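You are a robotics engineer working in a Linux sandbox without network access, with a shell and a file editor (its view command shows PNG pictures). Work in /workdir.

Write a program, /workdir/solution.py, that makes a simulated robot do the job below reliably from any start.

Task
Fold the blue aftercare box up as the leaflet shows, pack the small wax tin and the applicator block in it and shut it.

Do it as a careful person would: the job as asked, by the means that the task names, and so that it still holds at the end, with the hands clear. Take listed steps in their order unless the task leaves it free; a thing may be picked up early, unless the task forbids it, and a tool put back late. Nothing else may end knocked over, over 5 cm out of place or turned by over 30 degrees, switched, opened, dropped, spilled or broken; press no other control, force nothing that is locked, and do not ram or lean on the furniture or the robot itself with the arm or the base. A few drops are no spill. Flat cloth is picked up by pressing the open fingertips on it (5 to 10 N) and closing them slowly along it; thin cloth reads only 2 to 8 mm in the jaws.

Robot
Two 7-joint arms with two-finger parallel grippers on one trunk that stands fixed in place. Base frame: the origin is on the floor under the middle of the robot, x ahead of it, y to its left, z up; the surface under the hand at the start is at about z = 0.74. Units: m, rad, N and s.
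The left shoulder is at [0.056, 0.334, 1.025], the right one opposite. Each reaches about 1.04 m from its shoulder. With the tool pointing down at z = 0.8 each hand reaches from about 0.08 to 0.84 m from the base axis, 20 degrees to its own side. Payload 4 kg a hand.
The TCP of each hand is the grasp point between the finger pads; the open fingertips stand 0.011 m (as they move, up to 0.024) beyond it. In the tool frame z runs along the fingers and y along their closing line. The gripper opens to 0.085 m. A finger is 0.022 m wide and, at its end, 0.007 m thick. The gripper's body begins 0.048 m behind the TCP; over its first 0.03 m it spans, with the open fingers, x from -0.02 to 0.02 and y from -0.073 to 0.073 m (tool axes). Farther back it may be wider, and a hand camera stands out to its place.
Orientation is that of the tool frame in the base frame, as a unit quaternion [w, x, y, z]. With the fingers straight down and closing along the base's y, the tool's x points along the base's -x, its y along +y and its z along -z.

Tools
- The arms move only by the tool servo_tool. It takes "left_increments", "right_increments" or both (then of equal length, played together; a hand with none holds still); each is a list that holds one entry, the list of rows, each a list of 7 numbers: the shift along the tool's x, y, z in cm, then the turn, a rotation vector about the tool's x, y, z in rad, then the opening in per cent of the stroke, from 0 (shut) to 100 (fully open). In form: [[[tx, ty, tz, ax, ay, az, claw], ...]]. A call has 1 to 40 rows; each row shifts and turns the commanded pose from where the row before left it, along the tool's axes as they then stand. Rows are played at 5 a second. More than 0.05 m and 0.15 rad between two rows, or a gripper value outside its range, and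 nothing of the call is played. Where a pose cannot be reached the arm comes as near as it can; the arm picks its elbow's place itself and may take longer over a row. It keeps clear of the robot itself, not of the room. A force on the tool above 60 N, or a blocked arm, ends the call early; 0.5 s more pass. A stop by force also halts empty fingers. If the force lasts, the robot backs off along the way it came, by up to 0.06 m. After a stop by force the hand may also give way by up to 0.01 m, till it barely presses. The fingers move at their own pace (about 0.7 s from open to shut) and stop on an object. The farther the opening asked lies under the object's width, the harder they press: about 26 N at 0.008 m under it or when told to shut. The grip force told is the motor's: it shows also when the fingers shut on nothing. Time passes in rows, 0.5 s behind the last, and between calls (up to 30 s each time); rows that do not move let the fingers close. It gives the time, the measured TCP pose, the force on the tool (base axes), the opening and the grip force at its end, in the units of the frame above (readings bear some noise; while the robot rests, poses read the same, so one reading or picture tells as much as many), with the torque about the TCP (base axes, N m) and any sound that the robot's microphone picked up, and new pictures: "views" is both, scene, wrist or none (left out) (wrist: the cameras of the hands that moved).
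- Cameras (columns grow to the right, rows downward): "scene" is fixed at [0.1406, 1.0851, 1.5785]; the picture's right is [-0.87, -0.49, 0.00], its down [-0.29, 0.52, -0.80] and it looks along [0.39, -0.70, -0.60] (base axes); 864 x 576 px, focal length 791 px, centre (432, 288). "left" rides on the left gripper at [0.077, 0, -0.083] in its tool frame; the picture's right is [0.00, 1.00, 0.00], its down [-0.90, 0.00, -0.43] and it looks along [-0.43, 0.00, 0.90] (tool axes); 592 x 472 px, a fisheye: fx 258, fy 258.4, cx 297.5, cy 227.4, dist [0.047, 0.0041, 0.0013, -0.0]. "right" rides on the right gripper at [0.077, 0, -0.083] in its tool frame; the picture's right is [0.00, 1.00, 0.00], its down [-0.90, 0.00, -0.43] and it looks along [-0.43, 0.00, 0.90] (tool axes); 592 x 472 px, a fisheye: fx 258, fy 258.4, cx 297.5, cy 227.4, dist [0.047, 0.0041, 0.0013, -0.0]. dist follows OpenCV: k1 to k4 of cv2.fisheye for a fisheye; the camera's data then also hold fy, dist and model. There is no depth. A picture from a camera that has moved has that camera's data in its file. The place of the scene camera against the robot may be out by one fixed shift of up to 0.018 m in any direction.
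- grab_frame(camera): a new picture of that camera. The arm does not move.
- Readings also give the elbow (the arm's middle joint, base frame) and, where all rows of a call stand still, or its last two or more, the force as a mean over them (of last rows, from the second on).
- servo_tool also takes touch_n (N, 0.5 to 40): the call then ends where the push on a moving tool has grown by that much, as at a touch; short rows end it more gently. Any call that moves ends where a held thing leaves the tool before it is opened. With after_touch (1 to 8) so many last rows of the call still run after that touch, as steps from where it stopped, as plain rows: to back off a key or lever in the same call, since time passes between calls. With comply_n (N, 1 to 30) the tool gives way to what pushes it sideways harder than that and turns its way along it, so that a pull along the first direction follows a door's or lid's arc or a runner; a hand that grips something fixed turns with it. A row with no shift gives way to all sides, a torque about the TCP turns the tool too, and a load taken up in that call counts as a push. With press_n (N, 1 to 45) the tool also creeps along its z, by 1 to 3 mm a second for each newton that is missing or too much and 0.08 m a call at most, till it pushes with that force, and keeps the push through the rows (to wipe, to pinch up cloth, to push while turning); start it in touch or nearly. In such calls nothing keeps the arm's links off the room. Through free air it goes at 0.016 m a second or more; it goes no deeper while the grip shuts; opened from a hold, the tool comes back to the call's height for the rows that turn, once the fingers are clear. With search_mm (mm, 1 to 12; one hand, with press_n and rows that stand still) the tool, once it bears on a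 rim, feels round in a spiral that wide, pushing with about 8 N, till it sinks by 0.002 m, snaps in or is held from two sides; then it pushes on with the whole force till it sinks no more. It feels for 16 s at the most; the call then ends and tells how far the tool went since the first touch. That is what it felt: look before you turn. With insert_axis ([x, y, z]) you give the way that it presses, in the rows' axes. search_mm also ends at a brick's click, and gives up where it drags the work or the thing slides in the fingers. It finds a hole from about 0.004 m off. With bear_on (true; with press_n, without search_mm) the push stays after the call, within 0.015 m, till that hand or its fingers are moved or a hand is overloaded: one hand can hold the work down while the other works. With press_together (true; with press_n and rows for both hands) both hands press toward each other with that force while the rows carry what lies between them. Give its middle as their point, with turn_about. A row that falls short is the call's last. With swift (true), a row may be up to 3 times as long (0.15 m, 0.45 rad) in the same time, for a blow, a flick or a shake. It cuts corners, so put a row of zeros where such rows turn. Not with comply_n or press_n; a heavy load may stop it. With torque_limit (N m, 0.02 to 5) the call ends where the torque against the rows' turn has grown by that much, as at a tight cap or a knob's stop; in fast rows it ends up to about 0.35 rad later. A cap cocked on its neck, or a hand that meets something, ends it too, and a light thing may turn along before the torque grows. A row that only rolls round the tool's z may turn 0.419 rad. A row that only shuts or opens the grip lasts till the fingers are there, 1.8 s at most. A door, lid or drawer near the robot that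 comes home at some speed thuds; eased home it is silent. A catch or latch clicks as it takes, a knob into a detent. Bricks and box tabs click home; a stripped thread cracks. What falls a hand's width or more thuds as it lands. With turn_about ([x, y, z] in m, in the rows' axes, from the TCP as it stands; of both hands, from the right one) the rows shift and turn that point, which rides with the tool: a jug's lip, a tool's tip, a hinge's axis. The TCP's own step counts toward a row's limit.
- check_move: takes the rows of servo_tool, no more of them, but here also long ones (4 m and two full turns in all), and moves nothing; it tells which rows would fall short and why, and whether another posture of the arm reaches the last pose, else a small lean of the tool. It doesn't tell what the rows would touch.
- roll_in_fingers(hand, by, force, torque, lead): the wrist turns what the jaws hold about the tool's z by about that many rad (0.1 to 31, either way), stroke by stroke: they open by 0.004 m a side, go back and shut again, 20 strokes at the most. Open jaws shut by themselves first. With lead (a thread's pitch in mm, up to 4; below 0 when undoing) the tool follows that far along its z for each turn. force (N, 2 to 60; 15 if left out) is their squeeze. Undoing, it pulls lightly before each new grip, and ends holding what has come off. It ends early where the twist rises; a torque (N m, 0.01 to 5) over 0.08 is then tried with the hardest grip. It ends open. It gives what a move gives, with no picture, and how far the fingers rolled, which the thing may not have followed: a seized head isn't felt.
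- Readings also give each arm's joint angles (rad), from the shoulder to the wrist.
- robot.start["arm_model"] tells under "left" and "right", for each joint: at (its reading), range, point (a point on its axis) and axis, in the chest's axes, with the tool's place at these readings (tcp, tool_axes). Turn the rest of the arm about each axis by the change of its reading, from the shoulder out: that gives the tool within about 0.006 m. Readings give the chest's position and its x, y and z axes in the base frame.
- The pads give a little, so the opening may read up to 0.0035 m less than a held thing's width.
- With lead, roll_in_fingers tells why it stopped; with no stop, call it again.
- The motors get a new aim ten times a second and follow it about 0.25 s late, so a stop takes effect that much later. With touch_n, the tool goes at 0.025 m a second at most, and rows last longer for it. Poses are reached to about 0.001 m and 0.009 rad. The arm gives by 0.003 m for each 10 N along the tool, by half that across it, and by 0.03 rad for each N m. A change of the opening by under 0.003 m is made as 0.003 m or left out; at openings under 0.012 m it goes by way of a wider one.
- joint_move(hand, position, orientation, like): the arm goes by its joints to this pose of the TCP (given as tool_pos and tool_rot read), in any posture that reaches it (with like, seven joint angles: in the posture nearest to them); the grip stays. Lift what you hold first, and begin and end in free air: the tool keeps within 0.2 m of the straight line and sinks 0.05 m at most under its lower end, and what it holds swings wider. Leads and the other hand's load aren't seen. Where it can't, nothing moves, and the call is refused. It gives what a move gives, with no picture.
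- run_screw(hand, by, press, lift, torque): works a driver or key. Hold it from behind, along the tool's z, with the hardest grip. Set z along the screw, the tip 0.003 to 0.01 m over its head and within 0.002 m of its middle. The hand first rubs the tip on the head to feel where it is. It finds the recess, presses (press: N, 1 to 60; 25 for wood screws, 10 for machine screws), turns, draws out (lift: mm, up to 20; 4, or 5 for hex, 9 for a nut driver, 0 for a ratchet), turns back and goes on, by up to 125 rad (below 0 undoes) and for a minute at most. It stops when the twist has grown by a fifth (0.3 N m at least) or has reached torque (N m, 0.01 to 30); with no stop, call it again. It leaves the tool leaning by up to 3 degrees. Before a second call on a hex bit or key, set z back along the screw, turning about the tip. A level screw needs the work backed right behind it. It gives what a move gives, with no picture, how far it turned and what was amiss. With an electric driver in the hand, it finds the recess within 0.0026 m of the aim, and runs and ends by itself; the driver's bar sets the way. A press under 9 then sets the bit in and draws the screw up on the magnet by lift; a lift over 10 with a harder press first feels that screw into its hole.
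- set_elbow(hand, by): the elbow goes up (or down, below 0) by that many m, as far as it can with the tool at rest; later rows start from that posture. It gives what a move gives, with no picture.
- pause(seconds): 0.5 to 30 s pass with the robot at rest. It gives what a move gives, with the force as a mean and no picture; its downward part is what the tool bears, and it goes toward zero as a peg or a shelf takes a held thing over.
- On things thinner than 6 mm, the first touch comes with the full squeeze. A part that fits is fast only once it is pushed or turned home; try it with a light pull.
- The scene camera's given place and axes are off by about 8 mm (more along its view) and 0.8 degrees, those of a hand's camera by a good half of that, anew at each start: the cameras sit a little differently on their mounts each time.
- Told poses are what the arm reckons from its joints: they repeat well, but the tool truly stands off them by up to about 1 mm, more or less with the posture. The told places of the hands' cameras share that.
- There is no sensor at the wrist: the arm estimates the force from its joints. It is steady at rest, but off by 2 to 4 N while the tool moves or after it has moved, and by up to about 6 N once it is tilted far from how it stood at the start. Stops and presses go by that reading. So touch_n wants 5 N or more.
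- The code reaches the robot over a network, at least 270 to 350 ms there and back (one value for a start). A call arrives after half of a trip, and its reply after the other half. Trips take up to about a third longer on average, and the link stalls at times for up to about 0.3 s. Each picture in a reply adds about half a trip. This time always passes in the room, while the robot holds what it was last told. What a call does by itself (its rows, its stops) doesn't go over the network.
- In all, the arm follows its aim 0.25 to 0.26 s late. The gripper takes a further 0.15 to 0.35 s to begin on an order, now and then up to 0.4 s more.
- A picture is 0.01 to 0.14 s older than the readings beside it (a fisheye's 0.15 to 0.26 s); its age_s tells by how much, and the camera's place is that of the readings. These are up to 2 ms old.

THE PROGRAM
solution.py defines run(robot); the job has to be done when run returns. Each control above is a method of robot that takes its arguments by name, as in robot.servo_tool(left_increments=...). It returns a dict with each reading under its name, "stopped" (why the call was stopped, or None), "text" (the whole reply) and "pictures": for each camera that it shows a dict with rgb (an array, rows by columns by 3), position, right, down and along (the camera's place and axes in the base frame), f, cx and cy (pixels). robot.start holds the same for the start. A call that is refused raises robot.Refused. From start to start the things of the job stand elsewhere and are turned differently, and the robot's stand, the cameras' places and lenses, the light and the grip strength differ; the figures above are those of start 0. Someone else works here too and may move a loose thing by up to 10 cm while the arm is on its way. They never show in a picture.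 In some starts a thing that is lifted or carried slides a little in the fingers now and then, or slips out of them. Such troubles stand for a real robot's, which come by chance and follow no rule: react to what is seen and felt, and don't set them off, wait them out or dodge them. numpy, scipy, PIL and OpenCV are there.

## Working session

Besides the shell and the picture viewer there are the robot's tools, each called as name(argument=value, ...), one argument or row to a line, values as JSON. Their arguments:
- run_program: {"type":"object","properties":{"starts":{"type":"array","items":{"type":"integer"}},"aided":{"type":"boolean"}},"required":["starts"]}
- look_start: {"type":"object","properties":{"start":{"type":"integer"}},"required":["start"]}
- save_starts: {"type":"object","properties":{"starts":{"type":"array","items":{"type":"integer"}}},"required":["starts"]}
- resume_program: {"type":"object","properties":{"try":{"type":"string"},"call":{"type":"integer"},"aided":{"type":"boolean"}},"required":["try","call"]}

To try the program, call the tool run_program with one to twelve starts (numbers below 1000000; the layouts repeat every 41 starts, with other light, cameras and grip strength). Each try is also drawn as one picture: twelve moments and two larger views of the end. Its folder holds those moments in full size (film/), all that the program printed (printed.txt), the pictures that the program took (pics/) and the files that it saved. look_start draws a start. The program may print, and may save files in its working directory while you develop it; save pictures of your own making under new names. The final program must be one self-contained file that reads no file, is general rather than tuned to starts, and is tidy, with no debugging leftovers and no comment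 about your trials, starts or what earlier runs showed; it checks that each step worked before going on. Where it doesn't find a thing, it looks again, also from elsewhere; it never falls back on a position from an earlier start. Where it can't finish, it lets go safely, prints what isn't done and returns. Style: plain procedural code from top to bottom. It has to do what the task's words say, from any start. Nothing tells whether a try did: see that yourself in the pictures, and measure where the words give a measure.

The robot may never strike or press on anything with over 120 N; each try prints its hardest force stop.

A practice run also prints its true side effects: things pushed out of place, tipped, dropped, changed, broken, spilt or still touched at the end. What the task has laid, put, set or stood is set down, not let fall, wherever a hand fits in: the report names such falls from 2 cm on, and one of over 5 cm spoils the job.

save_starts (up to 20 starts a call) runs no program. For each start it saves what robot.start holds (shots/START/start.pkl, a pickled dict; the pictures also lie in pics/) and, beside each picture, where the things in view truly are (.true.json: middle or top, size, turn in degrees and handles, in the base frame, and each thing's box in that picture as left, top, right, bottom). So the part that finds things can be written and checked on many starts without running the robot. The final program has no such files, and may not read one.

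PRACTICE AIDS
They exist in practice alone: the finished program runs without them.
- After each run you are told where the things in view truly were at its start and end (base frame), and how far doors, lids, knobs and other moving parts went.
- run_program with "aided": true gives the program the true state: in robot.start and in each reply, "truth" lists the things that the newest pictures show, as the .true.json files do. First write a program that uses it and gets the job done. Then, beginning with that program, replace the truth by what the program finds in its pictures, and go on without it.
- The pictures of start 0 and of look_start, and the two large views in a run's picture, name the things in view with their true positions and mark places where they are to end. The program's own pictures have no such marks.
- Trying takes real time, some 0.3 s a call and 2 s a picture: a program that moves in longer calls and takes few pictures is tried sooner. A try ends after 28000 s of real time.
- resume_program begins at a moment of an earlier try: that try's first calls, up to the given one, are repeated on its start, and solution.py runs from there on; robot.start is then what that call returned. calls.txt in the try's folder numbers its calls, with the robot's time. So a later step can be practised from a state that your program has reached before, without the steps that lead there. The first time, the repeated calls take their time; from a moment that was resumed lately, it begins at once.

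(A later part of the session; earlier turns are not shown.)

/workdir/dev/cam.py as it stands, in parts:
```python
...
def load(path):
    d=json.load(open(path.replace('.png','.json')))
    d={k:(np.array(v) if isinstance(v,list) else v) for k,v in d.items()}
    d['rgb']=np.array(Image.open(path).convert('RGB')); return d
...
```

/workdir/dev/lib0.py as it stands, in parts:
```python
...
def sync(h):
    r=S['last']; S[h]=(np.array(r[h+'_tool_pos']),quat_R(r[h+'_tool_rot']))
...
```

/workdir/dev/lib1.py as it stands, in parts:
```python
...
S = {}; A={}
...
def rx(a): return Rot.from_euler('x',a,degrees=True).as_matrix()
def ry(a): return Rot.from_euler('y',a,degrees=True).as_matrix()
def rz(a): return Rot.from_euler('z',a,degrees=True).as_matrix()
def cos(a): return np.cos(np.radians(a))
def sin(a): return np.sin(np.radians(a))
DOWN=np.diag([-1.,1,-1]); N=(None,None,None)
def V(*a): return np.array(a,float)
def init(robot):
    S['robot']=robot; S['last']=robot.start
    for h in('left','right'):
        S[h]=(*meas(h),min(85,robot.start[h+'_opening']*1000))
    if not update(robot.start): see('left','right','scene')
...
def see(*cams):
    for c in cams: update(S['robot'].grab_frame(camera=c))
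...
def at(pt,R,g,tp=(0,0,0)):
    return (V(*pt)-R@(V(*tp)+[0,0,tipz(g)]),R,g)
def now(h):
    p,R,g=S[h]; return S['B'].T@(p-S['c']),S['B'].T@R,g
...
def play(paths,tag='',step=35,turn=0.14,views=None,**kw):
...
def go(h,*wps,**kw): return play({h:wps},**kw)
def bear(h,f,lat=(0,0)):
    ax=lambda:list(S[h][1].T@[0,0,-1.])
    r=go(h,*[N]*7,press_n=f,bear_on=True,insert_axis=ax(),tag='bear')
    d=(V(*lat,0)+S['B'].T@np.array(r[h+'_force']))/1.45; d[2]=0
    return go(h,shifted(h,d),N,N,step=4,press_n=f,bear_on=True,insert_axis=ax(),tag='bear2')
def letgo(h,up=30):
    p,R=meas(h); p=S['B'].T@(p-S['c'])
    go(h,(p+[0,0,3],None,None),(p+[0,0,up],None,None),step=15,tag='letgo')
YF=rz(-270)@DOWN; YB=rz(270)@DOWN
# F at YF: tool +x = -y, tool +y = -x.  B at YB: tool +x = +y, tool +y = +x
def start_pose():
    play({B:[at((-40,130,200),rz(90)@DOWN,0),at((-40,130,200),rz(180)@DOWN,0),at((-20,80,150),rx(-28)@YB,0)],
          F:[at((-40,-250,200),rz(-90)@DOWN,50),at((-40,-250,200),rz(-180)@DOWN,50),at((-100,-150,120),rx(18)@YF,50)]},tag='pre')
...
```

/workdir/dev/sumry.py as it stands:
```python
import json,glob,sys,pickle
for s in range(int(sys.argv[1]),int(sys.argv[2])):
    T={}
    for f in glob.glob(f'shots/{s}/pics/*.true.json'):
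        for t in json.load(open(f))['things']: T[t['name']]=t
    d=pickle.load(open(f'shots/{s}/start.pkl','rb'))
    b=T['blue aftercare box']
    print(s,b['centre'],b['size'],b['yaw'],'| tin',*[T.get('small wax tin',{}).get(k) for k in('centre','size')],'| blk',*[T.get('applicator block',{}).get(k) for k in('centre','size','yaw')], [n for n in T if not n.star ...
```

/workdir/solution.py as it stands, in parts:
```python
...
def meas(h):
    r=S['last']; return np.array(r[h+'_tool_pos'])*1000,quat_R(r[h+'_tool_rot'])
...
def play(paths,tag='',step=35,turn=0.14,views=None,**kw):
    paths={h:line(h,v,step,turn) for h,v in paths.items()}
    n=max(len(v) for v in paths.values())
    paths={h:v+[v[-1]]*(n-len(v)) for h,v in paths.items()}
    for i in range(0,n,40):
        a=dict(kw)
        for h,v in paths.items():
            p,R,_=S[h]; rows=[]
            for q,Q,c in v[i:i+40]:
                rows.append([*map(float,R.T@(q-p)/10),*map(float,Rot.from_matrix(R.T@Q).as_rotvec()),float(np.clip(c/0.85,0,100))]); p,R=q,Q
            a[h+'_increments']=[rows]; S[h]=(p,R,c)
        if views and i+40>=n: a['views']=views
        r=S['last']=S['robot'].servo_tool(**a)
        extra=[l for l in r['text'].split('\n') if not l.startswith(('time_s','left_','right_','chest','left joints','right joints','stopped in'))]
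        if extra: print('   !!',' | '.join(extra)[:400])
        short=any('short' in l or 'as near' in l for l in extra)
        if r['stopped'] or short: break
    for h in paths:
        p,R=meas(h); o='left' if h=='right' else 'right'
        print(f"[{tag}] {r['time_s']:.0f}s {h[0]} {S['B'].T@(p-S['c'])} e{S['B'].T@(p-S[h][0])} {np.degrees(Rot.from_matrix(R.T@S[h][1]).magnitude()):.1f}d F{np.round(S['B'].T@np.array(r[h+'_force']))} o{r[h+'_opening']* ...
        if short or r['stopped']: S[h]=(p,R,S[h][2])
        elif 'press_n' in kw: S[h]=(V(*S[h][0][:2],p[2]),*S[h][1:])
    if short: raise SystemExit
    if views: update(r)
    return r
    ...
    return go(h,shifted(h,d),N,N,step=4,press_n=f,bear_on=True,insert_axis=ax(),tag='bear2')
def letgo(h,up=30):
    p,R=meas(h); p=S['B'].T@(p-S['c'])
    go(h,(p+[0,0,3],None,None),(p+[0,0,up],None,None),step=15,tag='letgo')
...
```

View /workdir/start0/pics/000_scene.png

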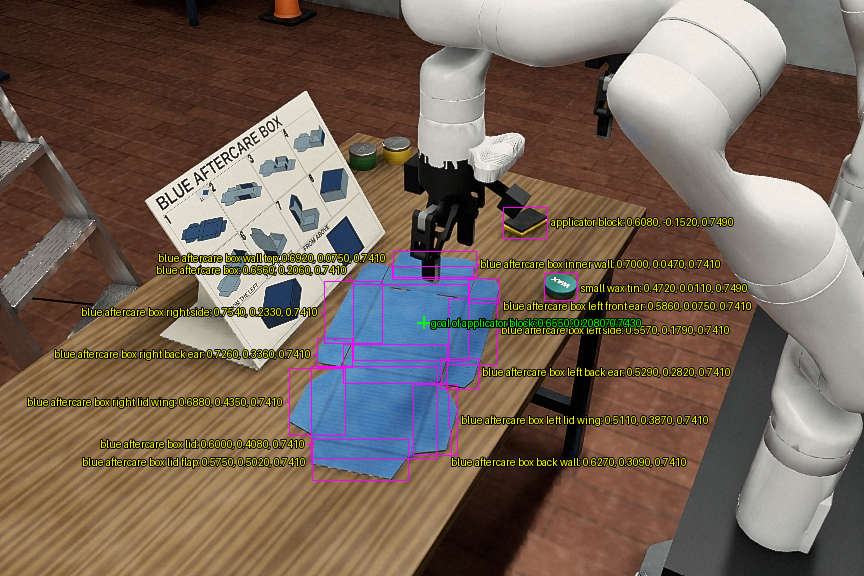

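```bash
cd /workdir && ls runs/019_start7 runs/019_start7/film runs/019_start7/pics | head -80; cat runs/019_start7/printed.txt; python3 -c "
import pickle,json
d=pickle.load(open('shots/7/start.pkl','rb'))
print(d.keys()); print(json.dumps(d['arm_model'],default=str))
"; python3 dev/sumry.py 0 41
```

```text
runs/019_start7:
calls.txt
film
film.png
pics
printed.txt
solution.py

runs/019_start7/film:
00_0s.png
01_8s.png
02_14s.png
03_14s.png
04_19s.png
05_27s.png
06_34s.png
07_65s.png
08_86s.png
09_86s.png
10_93s.png
11_94s.png

runs/019_start7/pics:
000_left.json
000_left.png
000_right.json
000_right.png
000_scene.json
000_scene.png
007_right.json
007_right.png
011_right.json
011_right.png
014_right.json
014_right.png
020_right.json
020_right.png
021_right.json
021_right.png
       box=[0.552, 0.183, 0.741] 3.0 t0
[pre] 8s l [-19.3  92.3 171. ] e[ 0.7  1.1 -0.2] 0.2d F[-0. -0.  1.] o0.0 oF[-2. -1.  2.] 
[pre] 8s r [-100.5 -155.8  138.1] e[-0.5  0.1  0.1] 0.1d F[-2. -1.  2.] o50.5 oF[-0. -0.  1.] 
[hold] 10s l [ 0.5  6.7 33.1] e[ 0.5  0.1 -0.3] 0.4d F[-2. -1.  1.] o0.0 oF[-1.  0.  2.] 
[bear] 12s l [ 0.7  7.2 28.1] e[ 0.7  0.6 -5.3] 0.3d F[-11.   3.  36.] o0.0 oF[-1.  0.  2.] 
[bear2] 14s l [ 0.2  7.3 28.1] e[ 7.6 -1.   0. ] 1.2d F[-0. -1. 34.] o0.0 oF[-1.  0.  2.] 
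[pre] 16s r [-112.8  -11.    38.3] e[-0.7  0.2 -0.5] 0.2d F[ 0. -1.  1.] o50.5 oF[ 0. -1. 33.] 
       box=[0.552, 0.183, 0.741] 3.0 t0
[in] 19s r [-102.4  -10.    25.1] e[-9.7  1.2  0.6] 1.3d F[-12.  -1.   7.] o52.1 oF[ 0. -1. 34.] 
[arc] 24s r [-70.9  -9.8  72.5] e[-6.8  1.4  5.8] 1.0d F[-10.  -2.  12.] o51.6 oF[ 1. -1. 34.] 
[rel] 27s r [-113.3  -45.5   93.3] e[-1.2  0.6 -0.5] 0.2d F[-0.  0.  0.] o50.5 oF[ 0. -1. 34.] 
      ls=32 box=[0.552, 0.183, 0.741] 3.0 t0
[close] 29s r [-145.4  -46.8   32.3] e[-0.6  0.4 -0.2] 0.1d F[-1. -0.  1.] o0.0 oF[ 0. -1. 34.] 
[bend] 34s r [-57.4 -46.5  47.1] e[-3.3  0.7  7.1] 0.1d F[-10.  -4.  13.] o0.0 oF[ 1. -1. 33.] 
      lbe=-16 lfe=-16 ls=143 box=[0.552, 0.183, 0.741] 3.0 t0
[rel] 89s r [-112.9  -66.9  114.6] e[-1.   0.3  0.1] 0.2d F[-0. -1. -0.] o0.0 oF[ 1. -1. 34.] 
      lbe=-12 lfe=-12 ls=87 box=[0.553, 0.184, 0.741] 3.0 t0
   !! right hand out of reach, approached as far as the arm can: row 8 (row 8: joint 4 at its end (1 is at the shoulder); short by 0.032 m and 0.0 rad)
[pre] 93s r [ 94.2 -55.9 102.7] e[-17.9 -44.7  63.9] 0.4d F[-1.  0.  2.] o50.5 oF[ 2. -1. 34.] 
dict_keys(['stopped', 'text', 'time_s', 'left_tool_pos', 'left_tool_rot', 'left_force', 'left_ft_torque', 'left_opening', 'left_finger_force', 'left_joint angles', 'left_elbow', 'right_tool_pos', 'right_tool_rot', 'right_force', 'right_ft_torque', 'right_opening', 'right_finger_force', 'right_joint angles', 'right_elbow', 'chest position', 'chest axes', 'pictures', 'arm_model'])
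{"left": {"at": [-0.15359, 0.24923, -0.68242, 1.54252, 0.15691, 1.40639, 2.60072], "range": [[-3.05433, 3.05433], [-2.19911, 2.19911], [-3.05433, 3.05433], [0.03491, 2.53073], [-3.05433, 3.05433], [-2.04204, 2.04204], [-3.05433, 3.05433]], "point": [[0.06, 0.33, -0.1284], [0.0592, 0.3353, 0.0], [0.1095, 0.3495, 0.2039], [0.1576, 0.352, 0.4088], [0.3309, 0.2409, 0.3756], [0.4205, 0.187, 0.3582], [0.4202, 0.1867, 0.1908]], "axis": [[0.0, 0.0, -1.0], [-0.153, 0.9882, 0.0], [0.2437, 0.0377, 0.9691], [0.4853, 0.8604, -0.1555], [0.8463, -0.5069, -0.1639], [0.5137, 0.858, -0.0014], [-0.0009, -0.0011, -1.0]], "slides": [false, false, false, false, false, false, false], "tcp": [0.4201, 0.1865, 0.0487], "tool_axes": [[-1.0, -0.0013, 0.0009], [-0.0013, 1.0, -0.0011], [-0.0009, -0.0011, -1.0]]}, "right": {"at": [0.05288, 0.33441, -0.60441, 1.3994, 0.18919, 1.46573, 2.48989], "range": [[-3.05433, 3.05433], [-2.19911, 2.19911], [-3.05433, 3.05433], [0.03491, 2.53073], [-3.05433, 3.05433], [-2.04204, 2.04204], [-3.05433, 3.05433]], "point": [[0.06, -0.33, -0.1284], [0.0603, -0.3354, 0.0], [0.1296, -0.3381, 0.1987], [0.1948, -0.3294, 0.3986], [0.356, -0.1988, 0.3779], [0.4397, -0.1348, 0.3668], [0.4397, -0.1347, 0.1994]], "axis": [[0.0, 0.0, 1.0], [-0.0528, 0.9986, 0.0], [-0.3278, -0.0173, -0.9446], [-0.5794, 0.7934, 0.1865], [-0.7912, -0.6025, 0.105], [-0.6059, 0.7955, -0.0006], [-0.0003, 0.0006, 1.0]], "slides": [false, false, false, false, false, false, false], "tcp": [0.4397, -0.1348, 0.0573], "tool_axes": [[-1.0, 0.0008, -0.0003], [0.0008, 1.0, -0.0006], [0.0003, -0.0006, -1.0]]}}
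0 [0.656, 0.206, 0.741] [0.153, 0.163, 0.003] 15.0 | tin [0.472, 0.011, 0.749] [0.056, 0.056, 0.019] | blk [0.608, -0.152, 0.749] [0.08, 0.05, 0.019] -107.0 [] [0.51, 0.3653, 1.0192] [0.4514, -0.0884, 1.027]
1 [0.555, 0.273, 0.741] [0.153, 0.163, 0.003] -19.0 | tin [0.769, -0.037, 0.749] [0.056, 0.056, 0.019] | blk [0.619, -0.041, 0.749] [0.08, 0.05, 0.019] -14.0 [] [0.5161, 0.3468, 1.0319] [0.4455, -0.1156, 1.0444]
2 [0.586, 0.054, 0.741] [0.153, 0.163, 0.003] 13.0 | tin [0.499, -0.162, 0.749] [0.056, 0.056, 0.019] | blk [0.666, -0.267, 0.749] [0.08, 0.05, 0.019] -116.0 [] [0.5171, 0.1674, 1.0065] [0.4883, -0.2379, 1.0391]
3 [0.661, 0.158, 0.741] [0.153, 0.163, 0.003] 5.0 | tin [0.602, -0.151, 0.749] [0.056, 0.056, 0.019] | blk [0.805, -0.206, 0.749] [0.08, 0.05, 0.019] -46.0 [] [0.4941, 0.2245, 0.9989] [0.5466, -0.2577, 0.9736]
4 [0.565, 0.14, 0.741] [0.153, 0.163, 0.003] -10.0 | tin [0.639, -0.151, 0.749] [0.056, 0.056, 0.019] | blk [0.783, -0.087, 0.749] [0.08, 0.05, 0.019] 9.0 [] [0.4933, 0.2284, 1.0541] [0.5115, -0.1831, 1.0361]
5 [0.638, 0.133, 0.741] [0.153, 0.163, 0.003] 24.0 | tin [0.59, -0.123, 0.749] [0.056, 0.056, 0.019] | blk [0.748, -0.128, 0.749] [0.08, 0.05, 0.019] 90.0 [] [0.4941, 0.2257, 1.0623] [0.4928, -0.2296, 1.026]
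6 [0.58, 0.178, 0.741] [0.153, 0.163, 0.003] -14.0 | tin [0.478, -0.188, 0.749] [0.056, 0.056, 0.019] | blk [0.688, -0.17, 0.749] [0.08, 0.05, 0.019] -158.0 [] [0.4925, 0.2285, 0.9802] [0.516, -0.1712, 1.0377]
7 [0.552, 0.183, 0.741] [0.153, 0.163, 0.003] 3.0 | tin [0.586, -0.079, 0.749] [0.056, 0.056, 0.019] | blk [0.718, -0.081, 0.749] [0.08, 0.05, 0.019] 113.0 [] [0.4201, 0.1863, 1.0733] [0.4399, -0.135, 1.0821]
8 [0.628, 0.048, 0.741] [0.153, 0.163, 0.003] 20.0 | tin [0.84, -0.188, 0.749] [0.056, 0.056, 0.019] | blk [0.603, -0.264, 0.749] [0.08, 0.05, 0.019] 165.0 [] [0.4337, 0.1516, 1.0602] [0.4536, -0.2992, 1.0612]
9 [0.531, 0.193, 0.741] [0.153, 0.163, 0.003] -28.0 | tin [0.537, -0.126, 0.749] [0.056, 0.056, 0.019] | blk [0.71, 0.032, 0.749] [0.08, 0.05, 0.019] 70.0 [] [0.5129, 0.361, 1.0714] [0.4528, -0.0802, 1.0809]
10 [0.57, 0.284, 0.741] [0.153, 0.163, 0.003] -13.0 | tin [0.463, 0.029, 0.749] [0.056, 0.056, 0.019] | blk [0.664, -0.048, 0.749] [0.08, 0.05, 0.019] -113.0 [] [0.4644, 0.4218, 1.0328] [0.5366, -0.0851, 0.9709]
11 [0.435, 0.533, 0.741] [0.153, 0.163, 0.003] 70.0 | tin [0.53, 0.323, 0.749] [0.056, 0.056, 0.019] | blk [0.749, 0.566, 0.749] [0.08, 0.05, 0.019] 104.0 [] [0.3731, 0.5228, 0.9826] [0.3759, 0.007, 1.0599]
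12 [0.557, 0.079, 0.741] [0.153, 0.163, 0.003] 30.0 | tin [0.578, -0.169, 0.749] [0.056, 0.056, 0.019] | blk [0.807, -0.169, 0.749] [0.08, 0.05, 0.019] -64.0 [] [0.4434, 0.1195, 1.0479] [0.5009, -0.2113, 1.0029]
13 [0.544, 0.138, 0.741] [0.153, 0.163, 0.003] -21.0 | tin [0.624, -0.183, 0.749] [0.056, 0.056, 0.019] | blk [0.833, -0.067, 0.749] [0.08, 0.05, 0.019] 33.0 [] [0.4795, 0.2553, 1.0584] [0.4968, -0.221, 1.0338]
14 [0.554, 0.15, 0.741] [0.153, 0.163, 0.003] 26.0 | tin [0.445, -0.064, 0.749] [0.056, 0.056, 0.019] | blk [0.741, -0.135, 0.749] [0.08, 0.05, 0.019] 109.0 [] [0.4298, 0.1636, 1.056] [0.4321, -0.1544, 1.0745]
15 [0.57, 0.059, 0.741] [0.153, 0.163, 0.003] 40.0 | tin [0.646, -0.201, 0.749] [0.056, 0.056, 0.019] | blk [0.472, -0.144, 0.749] [0.08, 0.05, 0.019] 158.0 [] [0.5177, 0.1669, 0.9964] [0.4515, -0.3026, 1.0818]
16 [0.598, 0.251, 0.741] [0.153, 0.163, 0.003] 4.0 | tin [0.649, -0.077, 0.749] [0.056, 0.056, 0.019] | blk [0.749, -0.033, 0.749] [0.08, 0.05, 0.019] -141.0 [] [0.5464, 0.3072, 0.996] [0.4505, -0.6006, 1.0526]
17 [0.619, 0.323, 0.741] [0.153, 0.163, 0.003] 161.0 | tin [0.5, -0.127, 0.749] [0.056, 0.056, 0.019] | blk [0.633, -0.135, 0.749] [0.08, 0.05, 0.019] -20.0 [] [0.5275, 0.4017, 1.0153] [0.5333, -0.1044, 1.0037]
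18 [0.59, 0.049, 0.741] [0.153, 0.163, 0.003] 14.0 | tin [0.635, -0.296, 0.749] [0.056, 0.056, 0.019] | blk [0.835, -0.144, 0.749] [0.08, 0.05, 0.019] 97.0 [] [0.449, 0.0986, 1.0691] [0.4946, -0.2271, 1.0439]
19 [0.567, 0.132, 0.741] [0.153, 0.163, 0.003] 20.0 | tin [0.472, -0.208, 0.749] [0.056, 0.056, 0.019] | blk [0.684, -0.127, 0.749] [0.08, 0.05, 0.019] -156.0 [] [0.5236, 0.1456, 0.994] [0.4895, -0.2369, 1.0256]
20 [0.557, 0.277, 0.741] [0.153, 0.163, 0.003] 29.0 | tin [0.471, 0.005, 0.749] [0.056, 0.056, 0.019] | blk [0.647, -0.011, 0.749] [0.08, 0.05, 0.019] 26.0 [] [0.5108, 0.3636, 1.018] [0.4539, -0.0762, 1.0298]
21 [0.504, 0.112, 0.741] [0.153, 0.163, 0.003] -8.0 | tin [0.655, -0.247, 0.749] [0.056, 0.056, 0.019] | blk [0.46, -0.175, 0.749] [0.08, 0.05, 0.019] 110.0 ['leaflet'] [0.5283, 0.1248, 0.9988] [0.484, -0.2468, 0.9888]
22 [0.533, 0.155, 0.741] [0.153, 0.163, 0.003] -13.0 | tin [0.521, -0.143, 0.749] [0.056, 0.056, 0.019] | blk [0.746, -0.114, 0.749] [0.08, 0.05, 0.019] -23.0 [] [0.5279, 0.3382, 1.015] [0.5165, -0.1683, 1.0116]
23 [0.561, 0.135, 0.741] [0.153, 0.163, 0.003] -11.0 | tin [0.501, -0.137, 0.749] [0.056, 0.056, 0.019] | blk [0.749, -0.053, 0.749] [0.08, 0.05, 0.019] 140.0 [] [0.4715, 0.2704, 1.0479] [0.5109, -0.185, 1.0489]
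24 [0.664, 0.17, 0.741] [0.153, 0.163, 0.003] 9.0 | tin [0.692, -0.213, 0.749] [0.056, 0.056, 0.019] | blk [0.769, -0.055, 0.749] [0.08, 0.05, 0.019] -136.0 [] [0.514, 0.1758, 1.0444] [0.42, -0.1876, 1.0674]
25 [0.558, 0.184, 0.741] [0.153, 0.163, 0.003] -13.0 | tin [0.72, -0.033, 0.749] [0.056, 0.056, 0.019] | blk [0.585, -0.151, 0.749] [0.08, 0.05, 0.019] 113.0 [] [0.5134, 0.302, 1.0499] [0.523, -0.1484, 1.0046]
26 [0.497, 0.126, 0.741] [0.153, 0.163, 0.003] -11.0 | tin [0.715, 0.011, 0.749] [0.056, 0.056, 0.019] | blk [0.743, -0.105, 0.749] [0.08, 0.05, 0.019] 74.0 [] [0.451, 0.3037, 1.0817] [0.4265, -0.1716, 1.0803]
27 [0.679, 0.252, 0.741] [0.153, 0.163, 0.003] 20.0 | tin [0.676, -0.077, 0.749] [0.056, 0.056, 0.019] | blk [0.769, -0.185, 0.749] [0.08, 0.05, 0.019] -123.0 [] [0.4779, 0.2584, 1.0311] [0.3331, -0.5474, 1.0619]
28 [0.549, 0.133, 0.741] [0.153, 0.163, 0.003] -16.0 | tin [0.697, -0.124, 0.749] [0.056, 0.056, 0.019] | blk [0.721, -0.023, 0.749] [0.08, 0.05, 0.019] -125.0 [] [0.466, 0.2794, 1.0091] [0.3318, -0.5482, 1.0706]
29 [0.573, 0.044, 0.741] [0.153, 0.163, 0.003] -41.0 | tin [0.477, -0.257, 0.749] [0.056, 0.056, 0.019] | blk [0.67, -0.218, 0.749] [0.08, 0.05, 0.019] -150.0 [] [0.5198, 0.1574, 1.0221] [0.4705, -0.2723, 1.0356]
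30 [0.679, 0.335, 0.741] [0.153, 0.163, 0.003] -178.0 | tin [0.72, -0.085, 0.749] [0.056, 0.056, 0.019] | blk [0.561, -0.094, 0.749] [0.08, 0.05, 0.019] 8.0 [] [0.495, 0.3209, 1.0266] [0.5331, -0.1063, 1.0104]
31 [0.625, 0.091, 0.741] [0.153, 0.163, 0.003] 9.0 | tin [0.776, -0.106, 0.749] [0.056, 0.056, 0.019] | blk [0.605, -0.168, 0.749] [0.08, 0.05, 0.019] -163.0 [] [0.4881, 0.2374, 1.0031] [0.492, -0.232, 1.0585]
32 [0.597, 0.194, 0.741] [0.153, 0.163, 0.003] 32.0 | tin [0.53, -0.14, 0.749] [0.056, 0.056, 0.019] | blk [0.682, -0.153, 0.749] [0.08, 0.05, 0.019] -171.0 [] [0.5265, 0.2839, 0.9792] [0.5213, -0.1523, 1.0126]
33 [0.556, 0.157, 0.741] [0.153, 0.163, 0.003] 14.0 | tin [0.667, -0.139, 0.749] [0.056, 0.056, 0.019] | blk [0.824, -0.034, 0.749] [0.08, 0.05, 0.019] 64.0 ['leaflet'] [0.5321, 0.3536, 1.0634] [0.3336, -0.5453, 1.0587]
34 [0.671, 0.13, 0.741] [0.153, 0.163, 0.003] -8.0 | tin [0.56, -0.155, 0.749] [0.056, 0.056, 0.019] | blk [0.66, -0.31, 0.749] [0.08, 0.05, 0.019] -73.0 [] [0.4317, 0.159, 1.0799] [0.4814, -0.2527, 0.9931]
35 [0.532, 0.131, 0.741] [0.153, 0.163, 0.003] -29.0 | tin [0.706, -0.159, 0.749] [0.056, 0.056, 0.019] | blk [0.489, -0.188, 0.749] [0.08, 0.05, 0.019] -23.0 [] [0.4154, 0.1979, 1.078] [0.5431, -0.3127, 0.9742]
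36 [0.704, 0.28, 0.741] [0.153, 0.163, 0.003] 28.0 | tin [0.547, -0.032, 0.749] [0.056, 0.056, 0.019] | blk [0.531, 0.061, 0.749] [0.08, 0.05, 0.019] 146.0 [] [0.4443, 0.3137, 1.0562] [0.448, -0.1037, 1.0768]
37 [0.559, 0.187, 0.741] [0.153, 0.163, 0.003] 7.0 | tin [0.618, -0.05, 0.749] [0.056, 0.056, 0.019] | blk [0.731, -0.129, 0.749] [0.08, 0.05, 0.019] 178.0 [] [0.4781, 0.2589, 1.0067] [0.4467, -0.1089, 1.0572]
38 [0.509, 0.204, 0.741] [0.153, 0.163, 0.003] 168.0 | tin [0.624, -0.206, 0.749] [0.056, 0.056, 0.019] | blk [0.707, -0.09, 0.749] [0.08, 0.05, 0.019] -70.0 [] [0.461, 0.2879, 1.0604] [0.5125, -0.1819, 1.0312]
39 [0.627, 0.046, 0.741] [0.153, 0.163, 0.003] -5.0 | tin [0.817, -0.063, 0.749] [0.056, 0.056, 0.019] | blk [0.774, -0.19, 0.749] [0.08, 0.05, 0.019] 13.0 [] [0.5191, 0.1597, 0.9757] [0.3034, -0.5784, 1.0653]
40 [0.622, 0.172, 0.741] [0.153, 0.163, 0.003] 22.0 | tin [0.457, -0.061, 0.749] [0.056, 0.056, 0.019] | blk [0.565, -0.099, 0.749] [0.08, 0.05, 0.019] -113.0 [] [0.489, 0.2369, 1.0212] [0.5033, -0.2048, 1.0223]
```

```bash
cd /workdir && python3 - <<'E'
s=open('dev/lib1.py').read()
s=s[:s.index('def start_pose')]
s+='''
def END(h): return -1 if h==F else 1
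def Y(h,lean=0,side=0): return rx(-END(h)*lean)@ry(side)@(YF if h==F else YB)
def start_pose():
    play({B:[at((-40,160,200),rz(90)@DOWN,50),at((-40,160,200),rz(180)@DOWN,50),at((-60,150,150),Y(B,18),50)],
          F:[at((-40,-220,200),rz(-90)@DOWN,0),at((-40,-220,200),rz(-180)@DOWN,0),at((0,-100,120),Y(F,28),0)]},tag='pre')
def hold(h,x,y,f=32,lean=28):
    go(h,at((x,y,70),Y(h,lean),0,(11,0,0)),at((x,y,7),Y(h,lean),0,(11,0,0)),tag='hold'); bear(h,f)
def side(h,s,dwell=50):
    e=END(h); g=50; R=Y(h,18,6*s); tp=(11,e*s*g/2,0); y=15*e; push=12; z0=0.7
    go(h,at((s*100,e*90,90),R,g,tp),at((s*135,y+e*20,70),R,g,tp),at((s*135,y,15),R,g,tp),tag='pre')
    def arc(a,r): return at((s*(76.5+(51-r)*cos(a)),y,z0+(51-r)*sin(a)),R,g,tp)
    go(h,at((s*132,y,z0),R,g,tp),N,at((s*(127.5-push),y,z0),R,g,tp),N,*[arc(a,push-max(0,a-40)/8) for a in np.arange(4,77,4)],N,step=5,tag='arc')
    go(h,at((s*135,y,52),R,g,tp),at((s*135,e*50,70),R,g,tp),step=10,tag='rel',views='wrist')
    R=Y(h,20,12*s); tp=(11,-e*s*7,0); y=e*50
    def arc(a,r): return at((s*(76.5+r*cos(a)+1.5*sin(a)),y,1.5+r*sin(a)-1.5*cos(a)),R,0,tp)
    go(h,at((s*133,y,60),R,0,tp),N,at((s*133,y,8),R,0,tp),step=20,tag='close')
    go(h,*[arc(a,37) for a in range(20,161,10)],N,N,step=10,tag='bend')
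    for i in range(2): S['robot'].pause(seconds=dwell/2)
    go(h,*[arc(a,37) for a in range(150,69,-10)],at((s*100,e*70,90),R,0,tp),step=15,tag='rel',views='wrist')
def ear(h,s,amax):
    e=END(h); R=Y(h,10); z=16; r=45
    def pt(a,z=z,off=0):
        u=V(-s*sin(a),e*cos(a)); n=V(s*cos(a),e*sin(a))
        c=V(s*76.5,e*78.2)+u*r+n*(off+1.5+8*abs(n[0])+11*abs(n[1]))
        return at((*c,z),R,0)
    a0=A[('l' if s<0 else 'r')+('f' if e<0 else 'b')+'e']-20
    go(h,(V(*now(h)[0][:2],max(now(h)[0][2],95)),None,0),pt(a0,70),pt(a0),step=25,tag='pre')
    go(h,*[pt(a) for a in np.linspace(a0,amax,20)],N,N,step=12,tag='ear',views='wrist')
    go(h,*[pt(a) for a in np.linspace(amax,65,8)],pt(65,70),step=15,tag='rel',views='wrist')
'''
open('dev/lib2.py','w').write(s)
E
cat > dev/e6.py <<'E'
def run(robot):
    init(robot); start_pose()
    hold(F,0,-5,35)
    side(B,-1); side(B,1)
    letgo(F,10); hold(F,0,-40,30,22)
    ear(B,1,160); ear(B,-1,160)
    letgo(F,80); go(F,at((0,-120,90),Y(F,10),0))
    hold(B,0,40,30,22)
    ear(F,-1,150); ear(F,1,150)
    see('scene','left')
E
cat dev/lib2.py dev/e6.py > solution.py
```

```text
(no output)
```

run_program(
  starts=[26],
  aided=true,
)

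```text
start 26: the program ran to its end; ended at 228 s after 43 calls; force stops 0; side effects: care box is still touched; picture: runs/020_start26/film.png
truly, at the start (base frame, m): blue aftercare box middle [0.497, 0.126, 0.741], turned -11.0 degrees; small wax tin middle [0.715, 0.011, 0.749], turned -25.0 degrees; blue aftercare box inside top [0.497, 0.128, 0.743], turned -11.0 degrees; applicator block middle [0.743, -0.105, 0.749], turned 74.0 degrees; blue aftercare box left lid wing middle [0.447, 0.352, 0.741], turned to 0.0 degrees (shut 90.0, open 0.0); blue aftercare box left back ear middle [0.417, 0.25, 0.741], turned to 0.0 degrees (shut 90.0, open 0.0); blue aftercare box lid middle [0.537, 0.331, 0.741], turned to 0.0 degrees (shut 90.0, open 0.0); blue aftercare box back wall middle [0.517, 0.231, 0.741], turned to -0.0 degrees (shut 90.0, open 0.0); blue aftercare box inner wall middle [0.465, -0.036, 0.741], turned to 0.0 degrees (shut 90.0, open 0.0); blue aftercare box lid flap middle [0.555, 0.427, 0.741], turned to 0.0 degrees (shut 90.0, open 0.0); blue aftercare box wall top middle [0.471, -0.008, 0.741], turned to -0.0 degrees (shut 90.0, open 0.0); blue aftercare box left side middle [0.396, 0.146, 0.741], turned to -0.0 degrees (shut 90.0, open 0.0); blue aftercare box right lid wing middle [0.627, 0.317, 0.741], turned to 0.0 degrees (shut 90.0, open 0.0); blue aftercare box right back ear middle [0.617, 0.211, 0.741], turned to 0.0 degrees (shut 90.0, open 0.0); blue aftercare box front wall middle [0.476, 0.021, 0.741], turned to -0.0 degrees (shut 90.0, open 0.0); blue aftercare box left front ear middle [0.376, 0.04, 0.741], turned to -0.0 degrees (shut 90.0, open 0.0)
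truly, at the end (base frame, m): blue aftercare box middle [0.511, 0.178, 0.741], turned -1.0 degrees; small wax tin middle [0.715, 0.011, 0.749], turned -25.0 degrees; blue aftercare box inside top [0.511, 0.18, 0.743], turned -1.0 degrees; applicator block middle [0.743, -0.105, 0.749], turned 74.0 degrees; blue aftercare box right front ear middle [0.561, 0.087, 0.769], turned to 65.8 degrees (shut 90.0, open 0.0); blue aftercare box left side middle [0.433, 0.179, 0.767], turned to 87.8 degrees (shut 90.0, open 0.0); blue aftercare box wall top middle [0.508, 0.042, 0.742], turned to 0.6 degrees (shut 90.0, open 0.0); blue aftercare box front wall middle [0.509, 0.071, 0.741], turned to -0.0 degrees (shut 90.0, open 0.0); blue aftercare box right side middle [0.589, 0.177, 0.767], turned to 85.9 degrees (shut 90.0, open 0.0); blue aftercare box inner wall middle [0.508, 0.013, 0.742], turned to 0.0 degrees (shut 90.0, open 0.0); blue aftercare box left front ear middle [0.459, 0.091, 0.768], turned to 70.3 degrees (shut 90.0, open 0.0); blue aftercare box left back ear middle [0.463, 0.26, 0.768], turned to 84.0 degrees (shut 90.0, open 0.0); blue aftercare box right back ear middle [0.562, 0.259, 0.769], turned to 82.7 degrees (shut 90.0, open 0.0); blue aftercare box back wall middle [0.512, 0.285, 0.742], turned to 0.0 degrees (shut 90.0, open 0.0); blue aftercare box lid middle [0.514, 0.387, 0.742], turned to -0.0 degrees (shut 90.0, open 0.0); blue aftercare box left lid wing middle [0.422, 0.392, 0.742], turned to 0.0 degrees (shut 90.0, open 0.0)
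truly, parts that move: blue aftercare box left lid wing turns from 90 (shut) to 0 (open) degrees: 0 at the start, 0 to 0 on the way, 0 at the end; blue aftercare box left back ear turns from 90 (shut) to 0 (open) degrees: 0 at the start, -27.9 to 158.6 on the way, 84 at the end; blue aftercare box lid turns from 90 (shut) to 0 (open) degrees: 0 at the start, 0 to 0 on the way, -0 at the end; blue aftercare box back wall turns from 90 (shut) to 0 (open) degrees: -0 at the start, -0 to -0 on the way, 0 at the end; blue aftercare box inner wall turns from 90 (shut) to 0 (open) degrees: 0 at the start, 0 to 0 on the way, 0 at the end; blue aftercare box lid flap turns from 90 (shut) to 0 (open) degrees: 0 at the start, 0 to 0 on the way, 0 at the end; blue aftercare box wall top turns from 90 (shut) to 0 (open) degrees: -0 at the start, -0 to 0.6 on the way, 0.6 at the end; blue aftercare box left side turns from 90 (shut) to 0 (open) degrees: -0 at the start, -0 to 146.8 on the way, 87.8 at the end
8.5] e[5.1 6.6 0. ] 1.4d F[ 0.  1. 28.] o0.0 oF[-1. -0. -1.] 
[pre] 173s l [110.1 114.2  39.2] e[-0.3 -0.7 -0.4] 0.3d F[-1.  1.  0.] o0.0 oF[-1. -1. 31.] 
[ear] 178s l [48.2 43.5 40.2] e[-0.9 -1.   0.6] 0.3d F[-2.  0.  1.] o0.0 oF[-1. -1. 31.] 
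      lbe=-13 lfe=-13 ls=88 rbe=156 rfe=-9 rs=79 box=[0.497, 0.126, 0.741] -11.0 t0
[rel] 182s l [ 41.2 114.5  94.1] e[-0.8 -0.4  0.5] 0.2d F[ 0.  1. -2.] o0.0 oF[-1. -1. 30.] 
      lbe=-13 lfe=-13 ls=88 rbe=83 rfe=-9 rs=79 box=[0.497, 0.126, 0.741] -11.0 t0
[pre] 185s l [-113.3  112.3   40. ] e[-0.2  0.2  0.4] 0.2d F[-0.  1. -1.] o0.0 oF[-1. -1. 31.] 
[ear] 191s l [-50.2  44.   40.5] e[-1.1 -0.4  0.9] 0.2d F[-1.  1. -0.] o0.0 oF[-1. -1. 31.] 
      lbe=159 lfe=-13 ls=80 rbe=83 rfe=-9 rs=79 box=[0.497, 0.126, 0.741] -11.0 t0
[rel] 194s l [-43.2 114.8  95.1] e[-1.2 -0.1  1.5] 0.2d F[-0. -0. -2.] o0.0 oF[-1. -2. 32.] 
      lbe=84 lfe=-13 ls=80 rbe=83 rfe=-9 rs=79 box=[0.497, 0.126, 0.741] -11.0 t0
[letgo] 196s r [  1.3 -35.3  87.2] e[  0.1   0.4 -21.3] 0.1d F[-1.  1. -1.] o0.0 oF[-1. -0. -2.] 
[] 198s r [  -0.2 -124.6   92.4] e[ -0.2  -0.5 -21.2] 0.1d F[-1. -0.  0.] o0.0 oF[-1. -0. -2.] 
[hold] 200s l [-0.  39.  33.8] e[-0.   0.2  0.4] 0.1d F[-1.  1. -0.] o0.0 oF[-1. -0. -0.] 
[bear] 202s l [-0.3 38.8 28.4] e[-0.3 -0.  -5. ] 0.1d F[-9.  3. 29.] o0.0 oF[-1. -0.  0.] 
[bear2] 204s l [-0.6 38.8 28.4] e[ 5.6 -1.7  0. ] 1.1d F[-0. -3. 30.] o0.0 oF[-1. -0.  0.] 
[pre] 206s r [-120.3 -111.    28.1] e[ -7.2   1.2 -11.5] 0.8d F[-12.  -7.  23.] o0.0 oF[ 0. -3. 28.] 
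[ear] 211s r [-35.7 -64.2  28.1] e[  6.2 -13.8 -11.5] 0.9d F[  0. -31.  26.] o0.0 oF[-0. 15. 30.] 
      lbe=84 lfe=109 ls=92 rbe=83 rfe=-9 rs=79 box=[0.511, 0.149, 0.741] -8.0 t0
[rel] 215s r [ -42.6 -114.1   72. ] e[ -0.6   0.7 -21.6] 0.1d F[ 1. -0. -0.] o0.0 oF[ 2.  7. 30.] 
      lbe=84 lfe=70 ls=88 rbe=83 rfe=-9 rs=79 box=[0.514, 0.154, 0.741] -11.0 t0
[pre] 218s r [ 118.3 -114.2   28.8] e[  7.7   0.7 -10.8] 0.8d F[ 6.  1. 12.] o0.0 oF[ 2.  7. 31.] 
[ear] 223s r [ 52.  -63.1  28.2] e[ 10.1 -12.8 -11.4] 2.0d F[ -1. -24.  19.] o0.0 oF[-1. 14. 29.] 
      lbe=84 lfe=70 ls=88 rbe=83 rfe=121 rs=92 box=[0.512, 0.172, 0.741] -7.0 t0
[rel] 227s r [  41.7 -114.2   71.9] e[ -0.3   0.7 -21.7] 0.1d F[-1. -0. -0.] o0.0 oF[-3. 10. 30.] 
      lbe=84 lfe=70 ls=88 rbe=83 rfe=66 rs=86 box=[0.511, 0.178, 0.741] -1.0 t0
      lbe=84 lfe=70 ls=88 rbe=83 rfe=66 rs=86 box=[0.511, 0.178, 0.741] -1.0 t0
      lbe=84 lfe=70 ls=88 rbe=83 rfe=66 rs=86 box=[0.511, 0.178, 0.741] -1.0 t0
```

```bash
cd /workdir && head -32 runs/020_start26/printed.txt | cut -c1-150; sed -n 18,36p runs/020_start26/calls.txt | cut -c1-200
```

```text
       box=[0.497, 0.126, 0.741] -11.0 t0
[pre] 8s l [-59.8 155.7 168.6] e[ 0.2 -0.1  0.6] 0.3d F[-1.  1. -1.] o50.4 oF[-2.  1. -1.] 
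[pre] 8s r [  -0.1 -110.7  141.2] e[-0.1  0.5  0. ] 0.1d F[-2.  1. -1.] o0.0 oF[-1.  1. -1.] 
[hold] 10s r [ 0.4 -6.3 34.9] e[0.4 0.2 1.5] 0.2d F[-2.  1. -2.] o0.0 oF[-1.  0. -0.] 
[bear] 12s r [ 0.1 -5.1 28.3] e[ 0.1  1.5 -5.1] 0.8d F[ -9. -10.  35.] o0.0 oF[-1.  0. -1.] 
[bear2] 14s r [-0.3 -5.5 28.3] e[6.1 8.3 0. ] 2.1d F[-0.  1. 34.] o0.0 oF[-1.  0. -0.] 
[pre] 17s l [-112.4   11.1   39.5] e[-0.3 -0.1  0.7] 0.1d F[-1.  1. -1.] o50.4 oF[-0.  1. 34.] 
[arc] 24s l [-70.   10.6  71.8] e[-5.9 -0.5  5.1] 1.2d F[-11.   2.  13.] o52.8 oF[ 0.  1. 33.] 
[rel] 27s l [-112.5   46.2   94.9] e[-0.4  0.   1.1] 0.2d F[-1. -0. -1.] o50.4 oF[-0.  1. 34.] 
      ls=32 box=[0.498, 0.127, 0.741] -11.0 t0
[close] 29s l [-144.9   46.5   33. ] e[-0.1 -0.7  0.5] 0.4d F[-1.  1. -0.] o0.0 oF[-0.  1. 34.] 
[bend] 33s l [-56.4  46.7  47.3] e[-2.4 -0.5  7.3] 0.2d F[-8.  2. 13.] o0.0 oF[ 0.  1. 34.] 
[rel] 89s l [-112.6   67.2  115.2] e[-0.7 -0.   0.7] 0.3d F[-0.  1.  0.] o0.0 oF[ 1.  1. 34.] 
      lbe=-13 lfe=-13 ls=88 box=[0.499, 0.127, 0.741] -12.0 t0
[pre] 92s l [112.8  10.5  39.3] e[ 0.7 -0.7  0.5] 0.1d F[ 0. -0. -2.] o50.0 oF[ 1.  1. 33.] 
[arc] 98s l [68.7 11.3 72.6] e[4.6 0.2 5.9] 1.1d F[ 5. -0.  5.] o51.2 oF[-0.  1. 34.] 
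[rel] 102s l [111.8  45.4  93.7] e[-0.3 -0.7 -0.1] 0.1d F[-0. -0. -1.] o50.0 oF[-0.  1. 34.] 
      lbe=-13 lfe=-13 ls=88 rs=32 box=[0.497, 0.127, 0.741] -11.0 t0
[close] 104s l [144.7  46.1  32.5] e[-0.2 -1.1  0. ] 0.2d F[-1. -0. -1.] o0.0 oF[-0.  1. 34.] 
[bend] 109s l [57.4 46.8 48.7] e[ 3.3 -0.4  8.7] 0.7d F[ 2.  1. 12.] o0.0 oF[-0.  1. 34.] 
[rel] 164s l [111.8  67.4 114.9] e[-0.   0.2  0.4] 0.3d F[-2.  1. -1.] o0.0 oF[-1.  0. 34.] 
      lbe=-13 lfe=-13 ls=88 rbe=-9 rfe=-9 rs=86 box=[0.497, 0.127, 0.741] -11.0 t0
[letgo] 165s r [-0.4 -5.6 28.5] e[  0.5   0.9 -10. ] 0.6d F[-6. -9. 25.] o0.0 oF[-2.  0. -1.] 
[hold] 167s r [  1.5 -36.7  28.5] e[ 1.5  2.1 -4.9] 0.6d F[-7. -9. 34.] o0.0 oF[-1.  0. -1.] 
[bear] 169s r [  1.5 -36.6  28.5] e[ 1.5  2.2 -4.9] 0.6d F[-5. -7. 30.] o0.0 oF[-1. -0. -1.] 
[bear2] 171s r [  1.3 -36.9  28.5] e[5.1 6.6 0. ] 1.4d F[ 0.  1. 28.] o0.0 oF[-1. -0. -1.] 
[pre] 173s l [110.1 114.2  39.2] e[-0.3 -0.7 -0.4] 0.3d F[-1.  1.  0.] o0.0 oF[-1. -1. 31.] 
[ear] 178s l [48.2 43.5 40.2] e[-0.9 -1.   0.6] 0.3d F[-2.  0.  1.] o0.0 oF[-1. -1. 31.] 
      lbe=-13 lfe=-13 ls=88 rbe=156 rfe=-9 rs=79 box=[0.497, 0.126, 0.741] -11.0 t0
[rel] 182s l [ 41.2 114.5  94.1] e[-0.8 -0.4  0.5] 0.2d F[ 0.  1. -2.] o0.0 oF[-1. -1. 30.] 
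      lbe=-13 lfe=-13 ls=88 rbe=83 rfe=-9 rs=79 box=[0.497, 0.126, 0.741] -11.0 t0
[pre] 185s l [-113.3  112.3   40. ] e[-0.2  0.2  0.4] 0.2d F[-0.  1. -1.] o0.0 oF[-1. -1. 31.] 
18 134.5 s pause
19 160.3 s pause
20 163.8 s servo_tool
21 165.2 s servo_tool
22 166.8 s servo_tool
23 169.0 s servo_tool
24 170.6 s servo_tool
25 172.9 s servo_tool
26 178.1 s servo_tool
27 181.5 s servo_tool
28 185.4 s servo_tool
29 190.6 s servo_tool
30 194.0 s servo_tool
31 196.4 s servo_tool
32 197.8 s servo_tool
33 199.6 s servo_tool
34 201.8 s servo_tool
35 203.5 s servo_tool
36 206.1 s servo_tool
```

```bash
cd /workdir && python3 - <<'E'
s=open('dev/lib2.py').read()
a=s.index('def letgo'); b=s.index('YF=')
s=s[:a]+'''def sync(h): S[h]=(*meas(h),S[h][2])
def letgo(h,up=30):
    p,R=meas(h); p=S['B'].T@(p-S['c'])
    go(h,(p+[0,0,22],None,None),(p+[0,0,22+up],None,None),N,step=15,tag='letgo'); sync(h)
'''+s[b:]
s=s.replace('''        print(f"[{tag}]''','''        if tag not in('pre','hold','bear','letgo','close','rel') or np.linalg.norm(r[h+'_force'])>6 and tag!='bear' or r['stopped']: print(f"[{tag}]''')
open('dev/lib2.py','w').write(s)
E
cat > dev/e7.py <<'E'
XF=rz(-180)@DOWN
def front_lift():
    g=50; R=rx(6)@XF; tp=(0,g/2,0); z0=0.7; push=8
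    go(F,at((0,-180,70),R,g,tp),at((0,-196,12),R,g,tp),tag='pre')
    def arc(a,r): return at((0,-81.5-(106.5-r)*cos(a),z0+(106.5-r)*sin(a)),R,g,tp)
    go(F,at((0,-193,z0),R,g,tp),N,arc(0,push),N,*[arc(a,push) for a in np.arange(2.5,41,2.5)],N,step=5,tag='arc',views='wrist')
    go(F,*[arc(a,push) for a in np.arange(45,91,5)],N,step=10,tag='arc',views='both')
    go(F,*[arc(a,push) for a in np.arange(85,59,-5)],at((0,-160,110),R,g,tp),step=10,tag='rel',views='both')
def run(robot):
    init(robot)
    letgo(F,60); go(F,at((0,-120,90),Y(F,10),0),tag='pre')
    hold(B,0,45,30,22)
    ear(F,-1,160); ear(F,1,160)
    front_lift()
E
cat dev/lib2.py dev/e7.py > solution.py
```

```text
(no output)
```

resume_program(
  try="020_start26",
  call=30,
  aided=true,
)

```text
start 26: the program ran to its end; ended at 244 s after 15 calls; force stops 0; side effects: care box is still touched; picture: runs/021_start26/film.png
truly, at the start (base frame, m): blue aftercare box middle [0.497, 0.126, 0.741], turned -11.0 degrees; small wax tin middle [0.715, 0.011, 0.749], turned -25.0 degrees; blue aftercare box inside top [0.497, 0.128, 0.743], turned -11.0 degrees; applicator block middle [0.743, -0.105, 0.749], turned 74.0 degrees; blue aftercare box left lid wing middle [0.447, 0.352, 0.741], turned to 0.0 degrees (shut 90.0, open 0.0); blue aftercare box left back ear middle [0.417, 0.25, 0.741], turned to 0.0 degrees (shut 90.0, open 0.0); blue aftercare box lid middle [0.537, 0.331, 0.741], turned to 0.0 degrees (shut 90.0, open 0.0); blue aftercare box back wall middle [0.517, 0.231, 0.741], turned to -0.0 degrees (shut 90.0, open 0.0); blue aftercare box inner wall middle [0.465, -0.036, 0.741], turned to 0.0 degrees (shut 90.0, open 0.0); blue aftercare box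 lid flap middle [0.555, 0.427, 0.741], turned to 0.0 degrees (shut 90.0, open 0.0); blue aftercare box wall top middle [0.471, -0.008, 0.741], turned to -0.0 degrees (shut 90.0, open 0.0); blue aftercare box left side middle [0.396, 0.146, 0.741], turned to -0.0 degrees (shut 90.0, open 0.0); blue aftercare box right lid wing middle [0.627, 0.317, 0.741], turned to 0.0 degrees (shut 90.0, open 0.0); blue aftercare box right back ear middle [0.617, 0.211, 0.741], turned to 0.0 degrees (shut 90.0, open 0.0); blue aftercare box front wall middle [0.476, 0.021, 0.741], turned to -0.0 degrees (shut 90.0, open 0.0); blue aftercare box left front ear middle [0.376, 0.04, 0.741], turned to -0.0 degrees (shut 90.0, open 0.0)
truly, at the end (base frame, m): blue aftercare box middle [0.494, 0.123, 0.741], turned -11.0 degrees; small wax tin middle [0.715, 0.011, 0.749], turned -25.0 degrees; blue aftercare box inside top [0.494, 0.125, 0.743], turned -11.0 degrees; applicator block middle [0.743, -0.105, 0.749], turned 74.0 degrees; blue aftercare box right back ear middle [0.563, 0.193, 0.772], turned to 83.3 degrees (shut 90.0, open 0.0); blue aftercare box left back ear middle [0.458, 0.213, 0.771], turned to 84.4 degrees (shut 90.0, open 0.0); blue aftercare box back wall middle [0.515, 0.228, 0.742], turned to 0.0 degrees (shut 90.0, open 0.0); blue aftercare box right side middle [0.574, 0.107, 0.767], turned to 78.5 degrees (shut 90.0, open 0.0); blue aftercare box left side middle [0.415, 0.139, 0.767], turned to 80.3 degrees (shut 90.0, open 0.0); blue aftercare box right front ear middle [0.53, 0.033, 0.772], turned to 84.1 degrees (shut 90.0, open 0.0); blue aftercare box left front ear middle [0.427, 0.054, 0.772], turned to 84.8 degrees (shut 90.0, open 0.0); blue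 aftercare box wall top middle [0.468, -0.011, 0.742], turned to 3.5 degrees (shut 90.0, open 0.0); blue aftercare box inner wall middle [0.462, -0.039, 0.743], turned to -1.5 degrees (shut 90.0, open 0.0); blue aftercare box front wall middle [0.473, 0.018, 0.741], turned to -0.0 degrees (shut 90.0, open 0.0); blue aftercare box lid middle [0.535, 0.328, 0.742], turned to -0.0 degrees (shut 90.0, open 0.0); blue aftercare box right lid wing middle [0.625, 0.314, 0.742], turned to 0.0 degrees (shut 90.0, open 0.0)
truly, parts that move: blue aftercare box left lid wing turns from 90 (shut) to 0 (open) degrees: 0 at the start, 0 to 0 on the way, 0 at the end; blue aftercare box left back ear turns from 90 (shut) to 0 (open) degrees: 0 at the start, -27.9 to 158.6 on the way, 84.4 at the end; blue aftercare box lid turns from 90 (shut) to 0 (open) degrees: 0 at the start, 0 to 0 on the way, -0 at the end; blue aftercare box back wall turns from 90 (shut) to 0 (open) degrees: -0 at the start, -0 to -0 on the way, 0 at the end; blue aftercare box inner wall turns from 90 (shut) to 0 (open) degrees: 0 at the start, -1.6 to 0 on the way, -1.5 at the end; blue aftercare box lid flap turns from 90 (shut) to 0 (open) degrees: 0 at the start, 0 to 0 on the way, 0 at the end; blue aftercare box wall top turns from 90 (shut) to 0 (open) degrees: -0 at the start, -0 to 3.5 on the way, 3.5 at the end; blue aftercare box left side turns from 90 (shut) to 0 (open) degrees: -0 at the start, -0 to 146.8 on the way, 80.3 at the end
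      lbe=84 lfe=-13 ls=80 rbe=83 rfe=-9 rs=79 box=[0.497, 0.126, 0.741] -11.0 t0
[bear2] 204s l [ 0.  44.3 28.4] e[ 6.5 -1.4  0. ] 1.1d F[-1. -1. 29.] o0.0 oF[-1. -0.  0.] 
[ear] 211s r [-49.3 -43.5  39.6] e[-0.2  0.9 -0. ] 0.2d F[0. 0. 0.] o0.0 oF[-1. -1. 29.] 
      lbe=84 lfe=159 ls=83 rbe=83 rfe=-9 rs=79 box=[0.494, 0.122, 0.741] -11.0 t0
      lbe=84 lfe=85 ls=80 rbe=83 rfe=-9 rs=79 box=[0.494, 0.122, 0.741] -11.0 t0
[ear] 224s r [ 49.5 -44.   39.5] e[ 0.4  0.5 -0.1] 0.2d F[-2. -0. -0.] o0.0 oF[-1. -1. 29.] 
      lbe=84 lfe=85 ls=80 rbe=83 rfe=158 rs=79 box=[0.494, 0.122, 0.741] -11.0 t0
      lbe=84 lfe=85 ls=80 rbe=83 rfe=84 rs=78 box=[0.494, 0.122, 0.741] -11.0 t0
[arc] 238s r [  -0.1 -133.4   85. ] e[-0.1  0.7 -0.5] 0.1d F[ 0. -1. -0.] o49.6 oF[-1. -1. 29.] 
      iw=-2 lbe=84 lfe=85 ls=80 rbe=83 rfe=84 rs=78 wt=4 box=[0.494, 0.123, 0.741] -11.0 t0
[arc] 241s r [ -0.  -58.2 119.5] e[-0.   0.4 -1.2] 0.1d F[-0. -0. -1.] o49.6 oF[-1. -1. 29.] 
      iw=-2 lbe=84 lfe=85 ls=80 rbe=83 rfe=84 rs=78 wt=4 box=[0.494, 0.123, 0.741] -11.0 t0
      iw=-2 lbe=84 lfe=85 ls=80 rbe=83 rfe=84 rs=78 wt=4 box=[0.494, 0.123, 0.741] -11.0 t0
```

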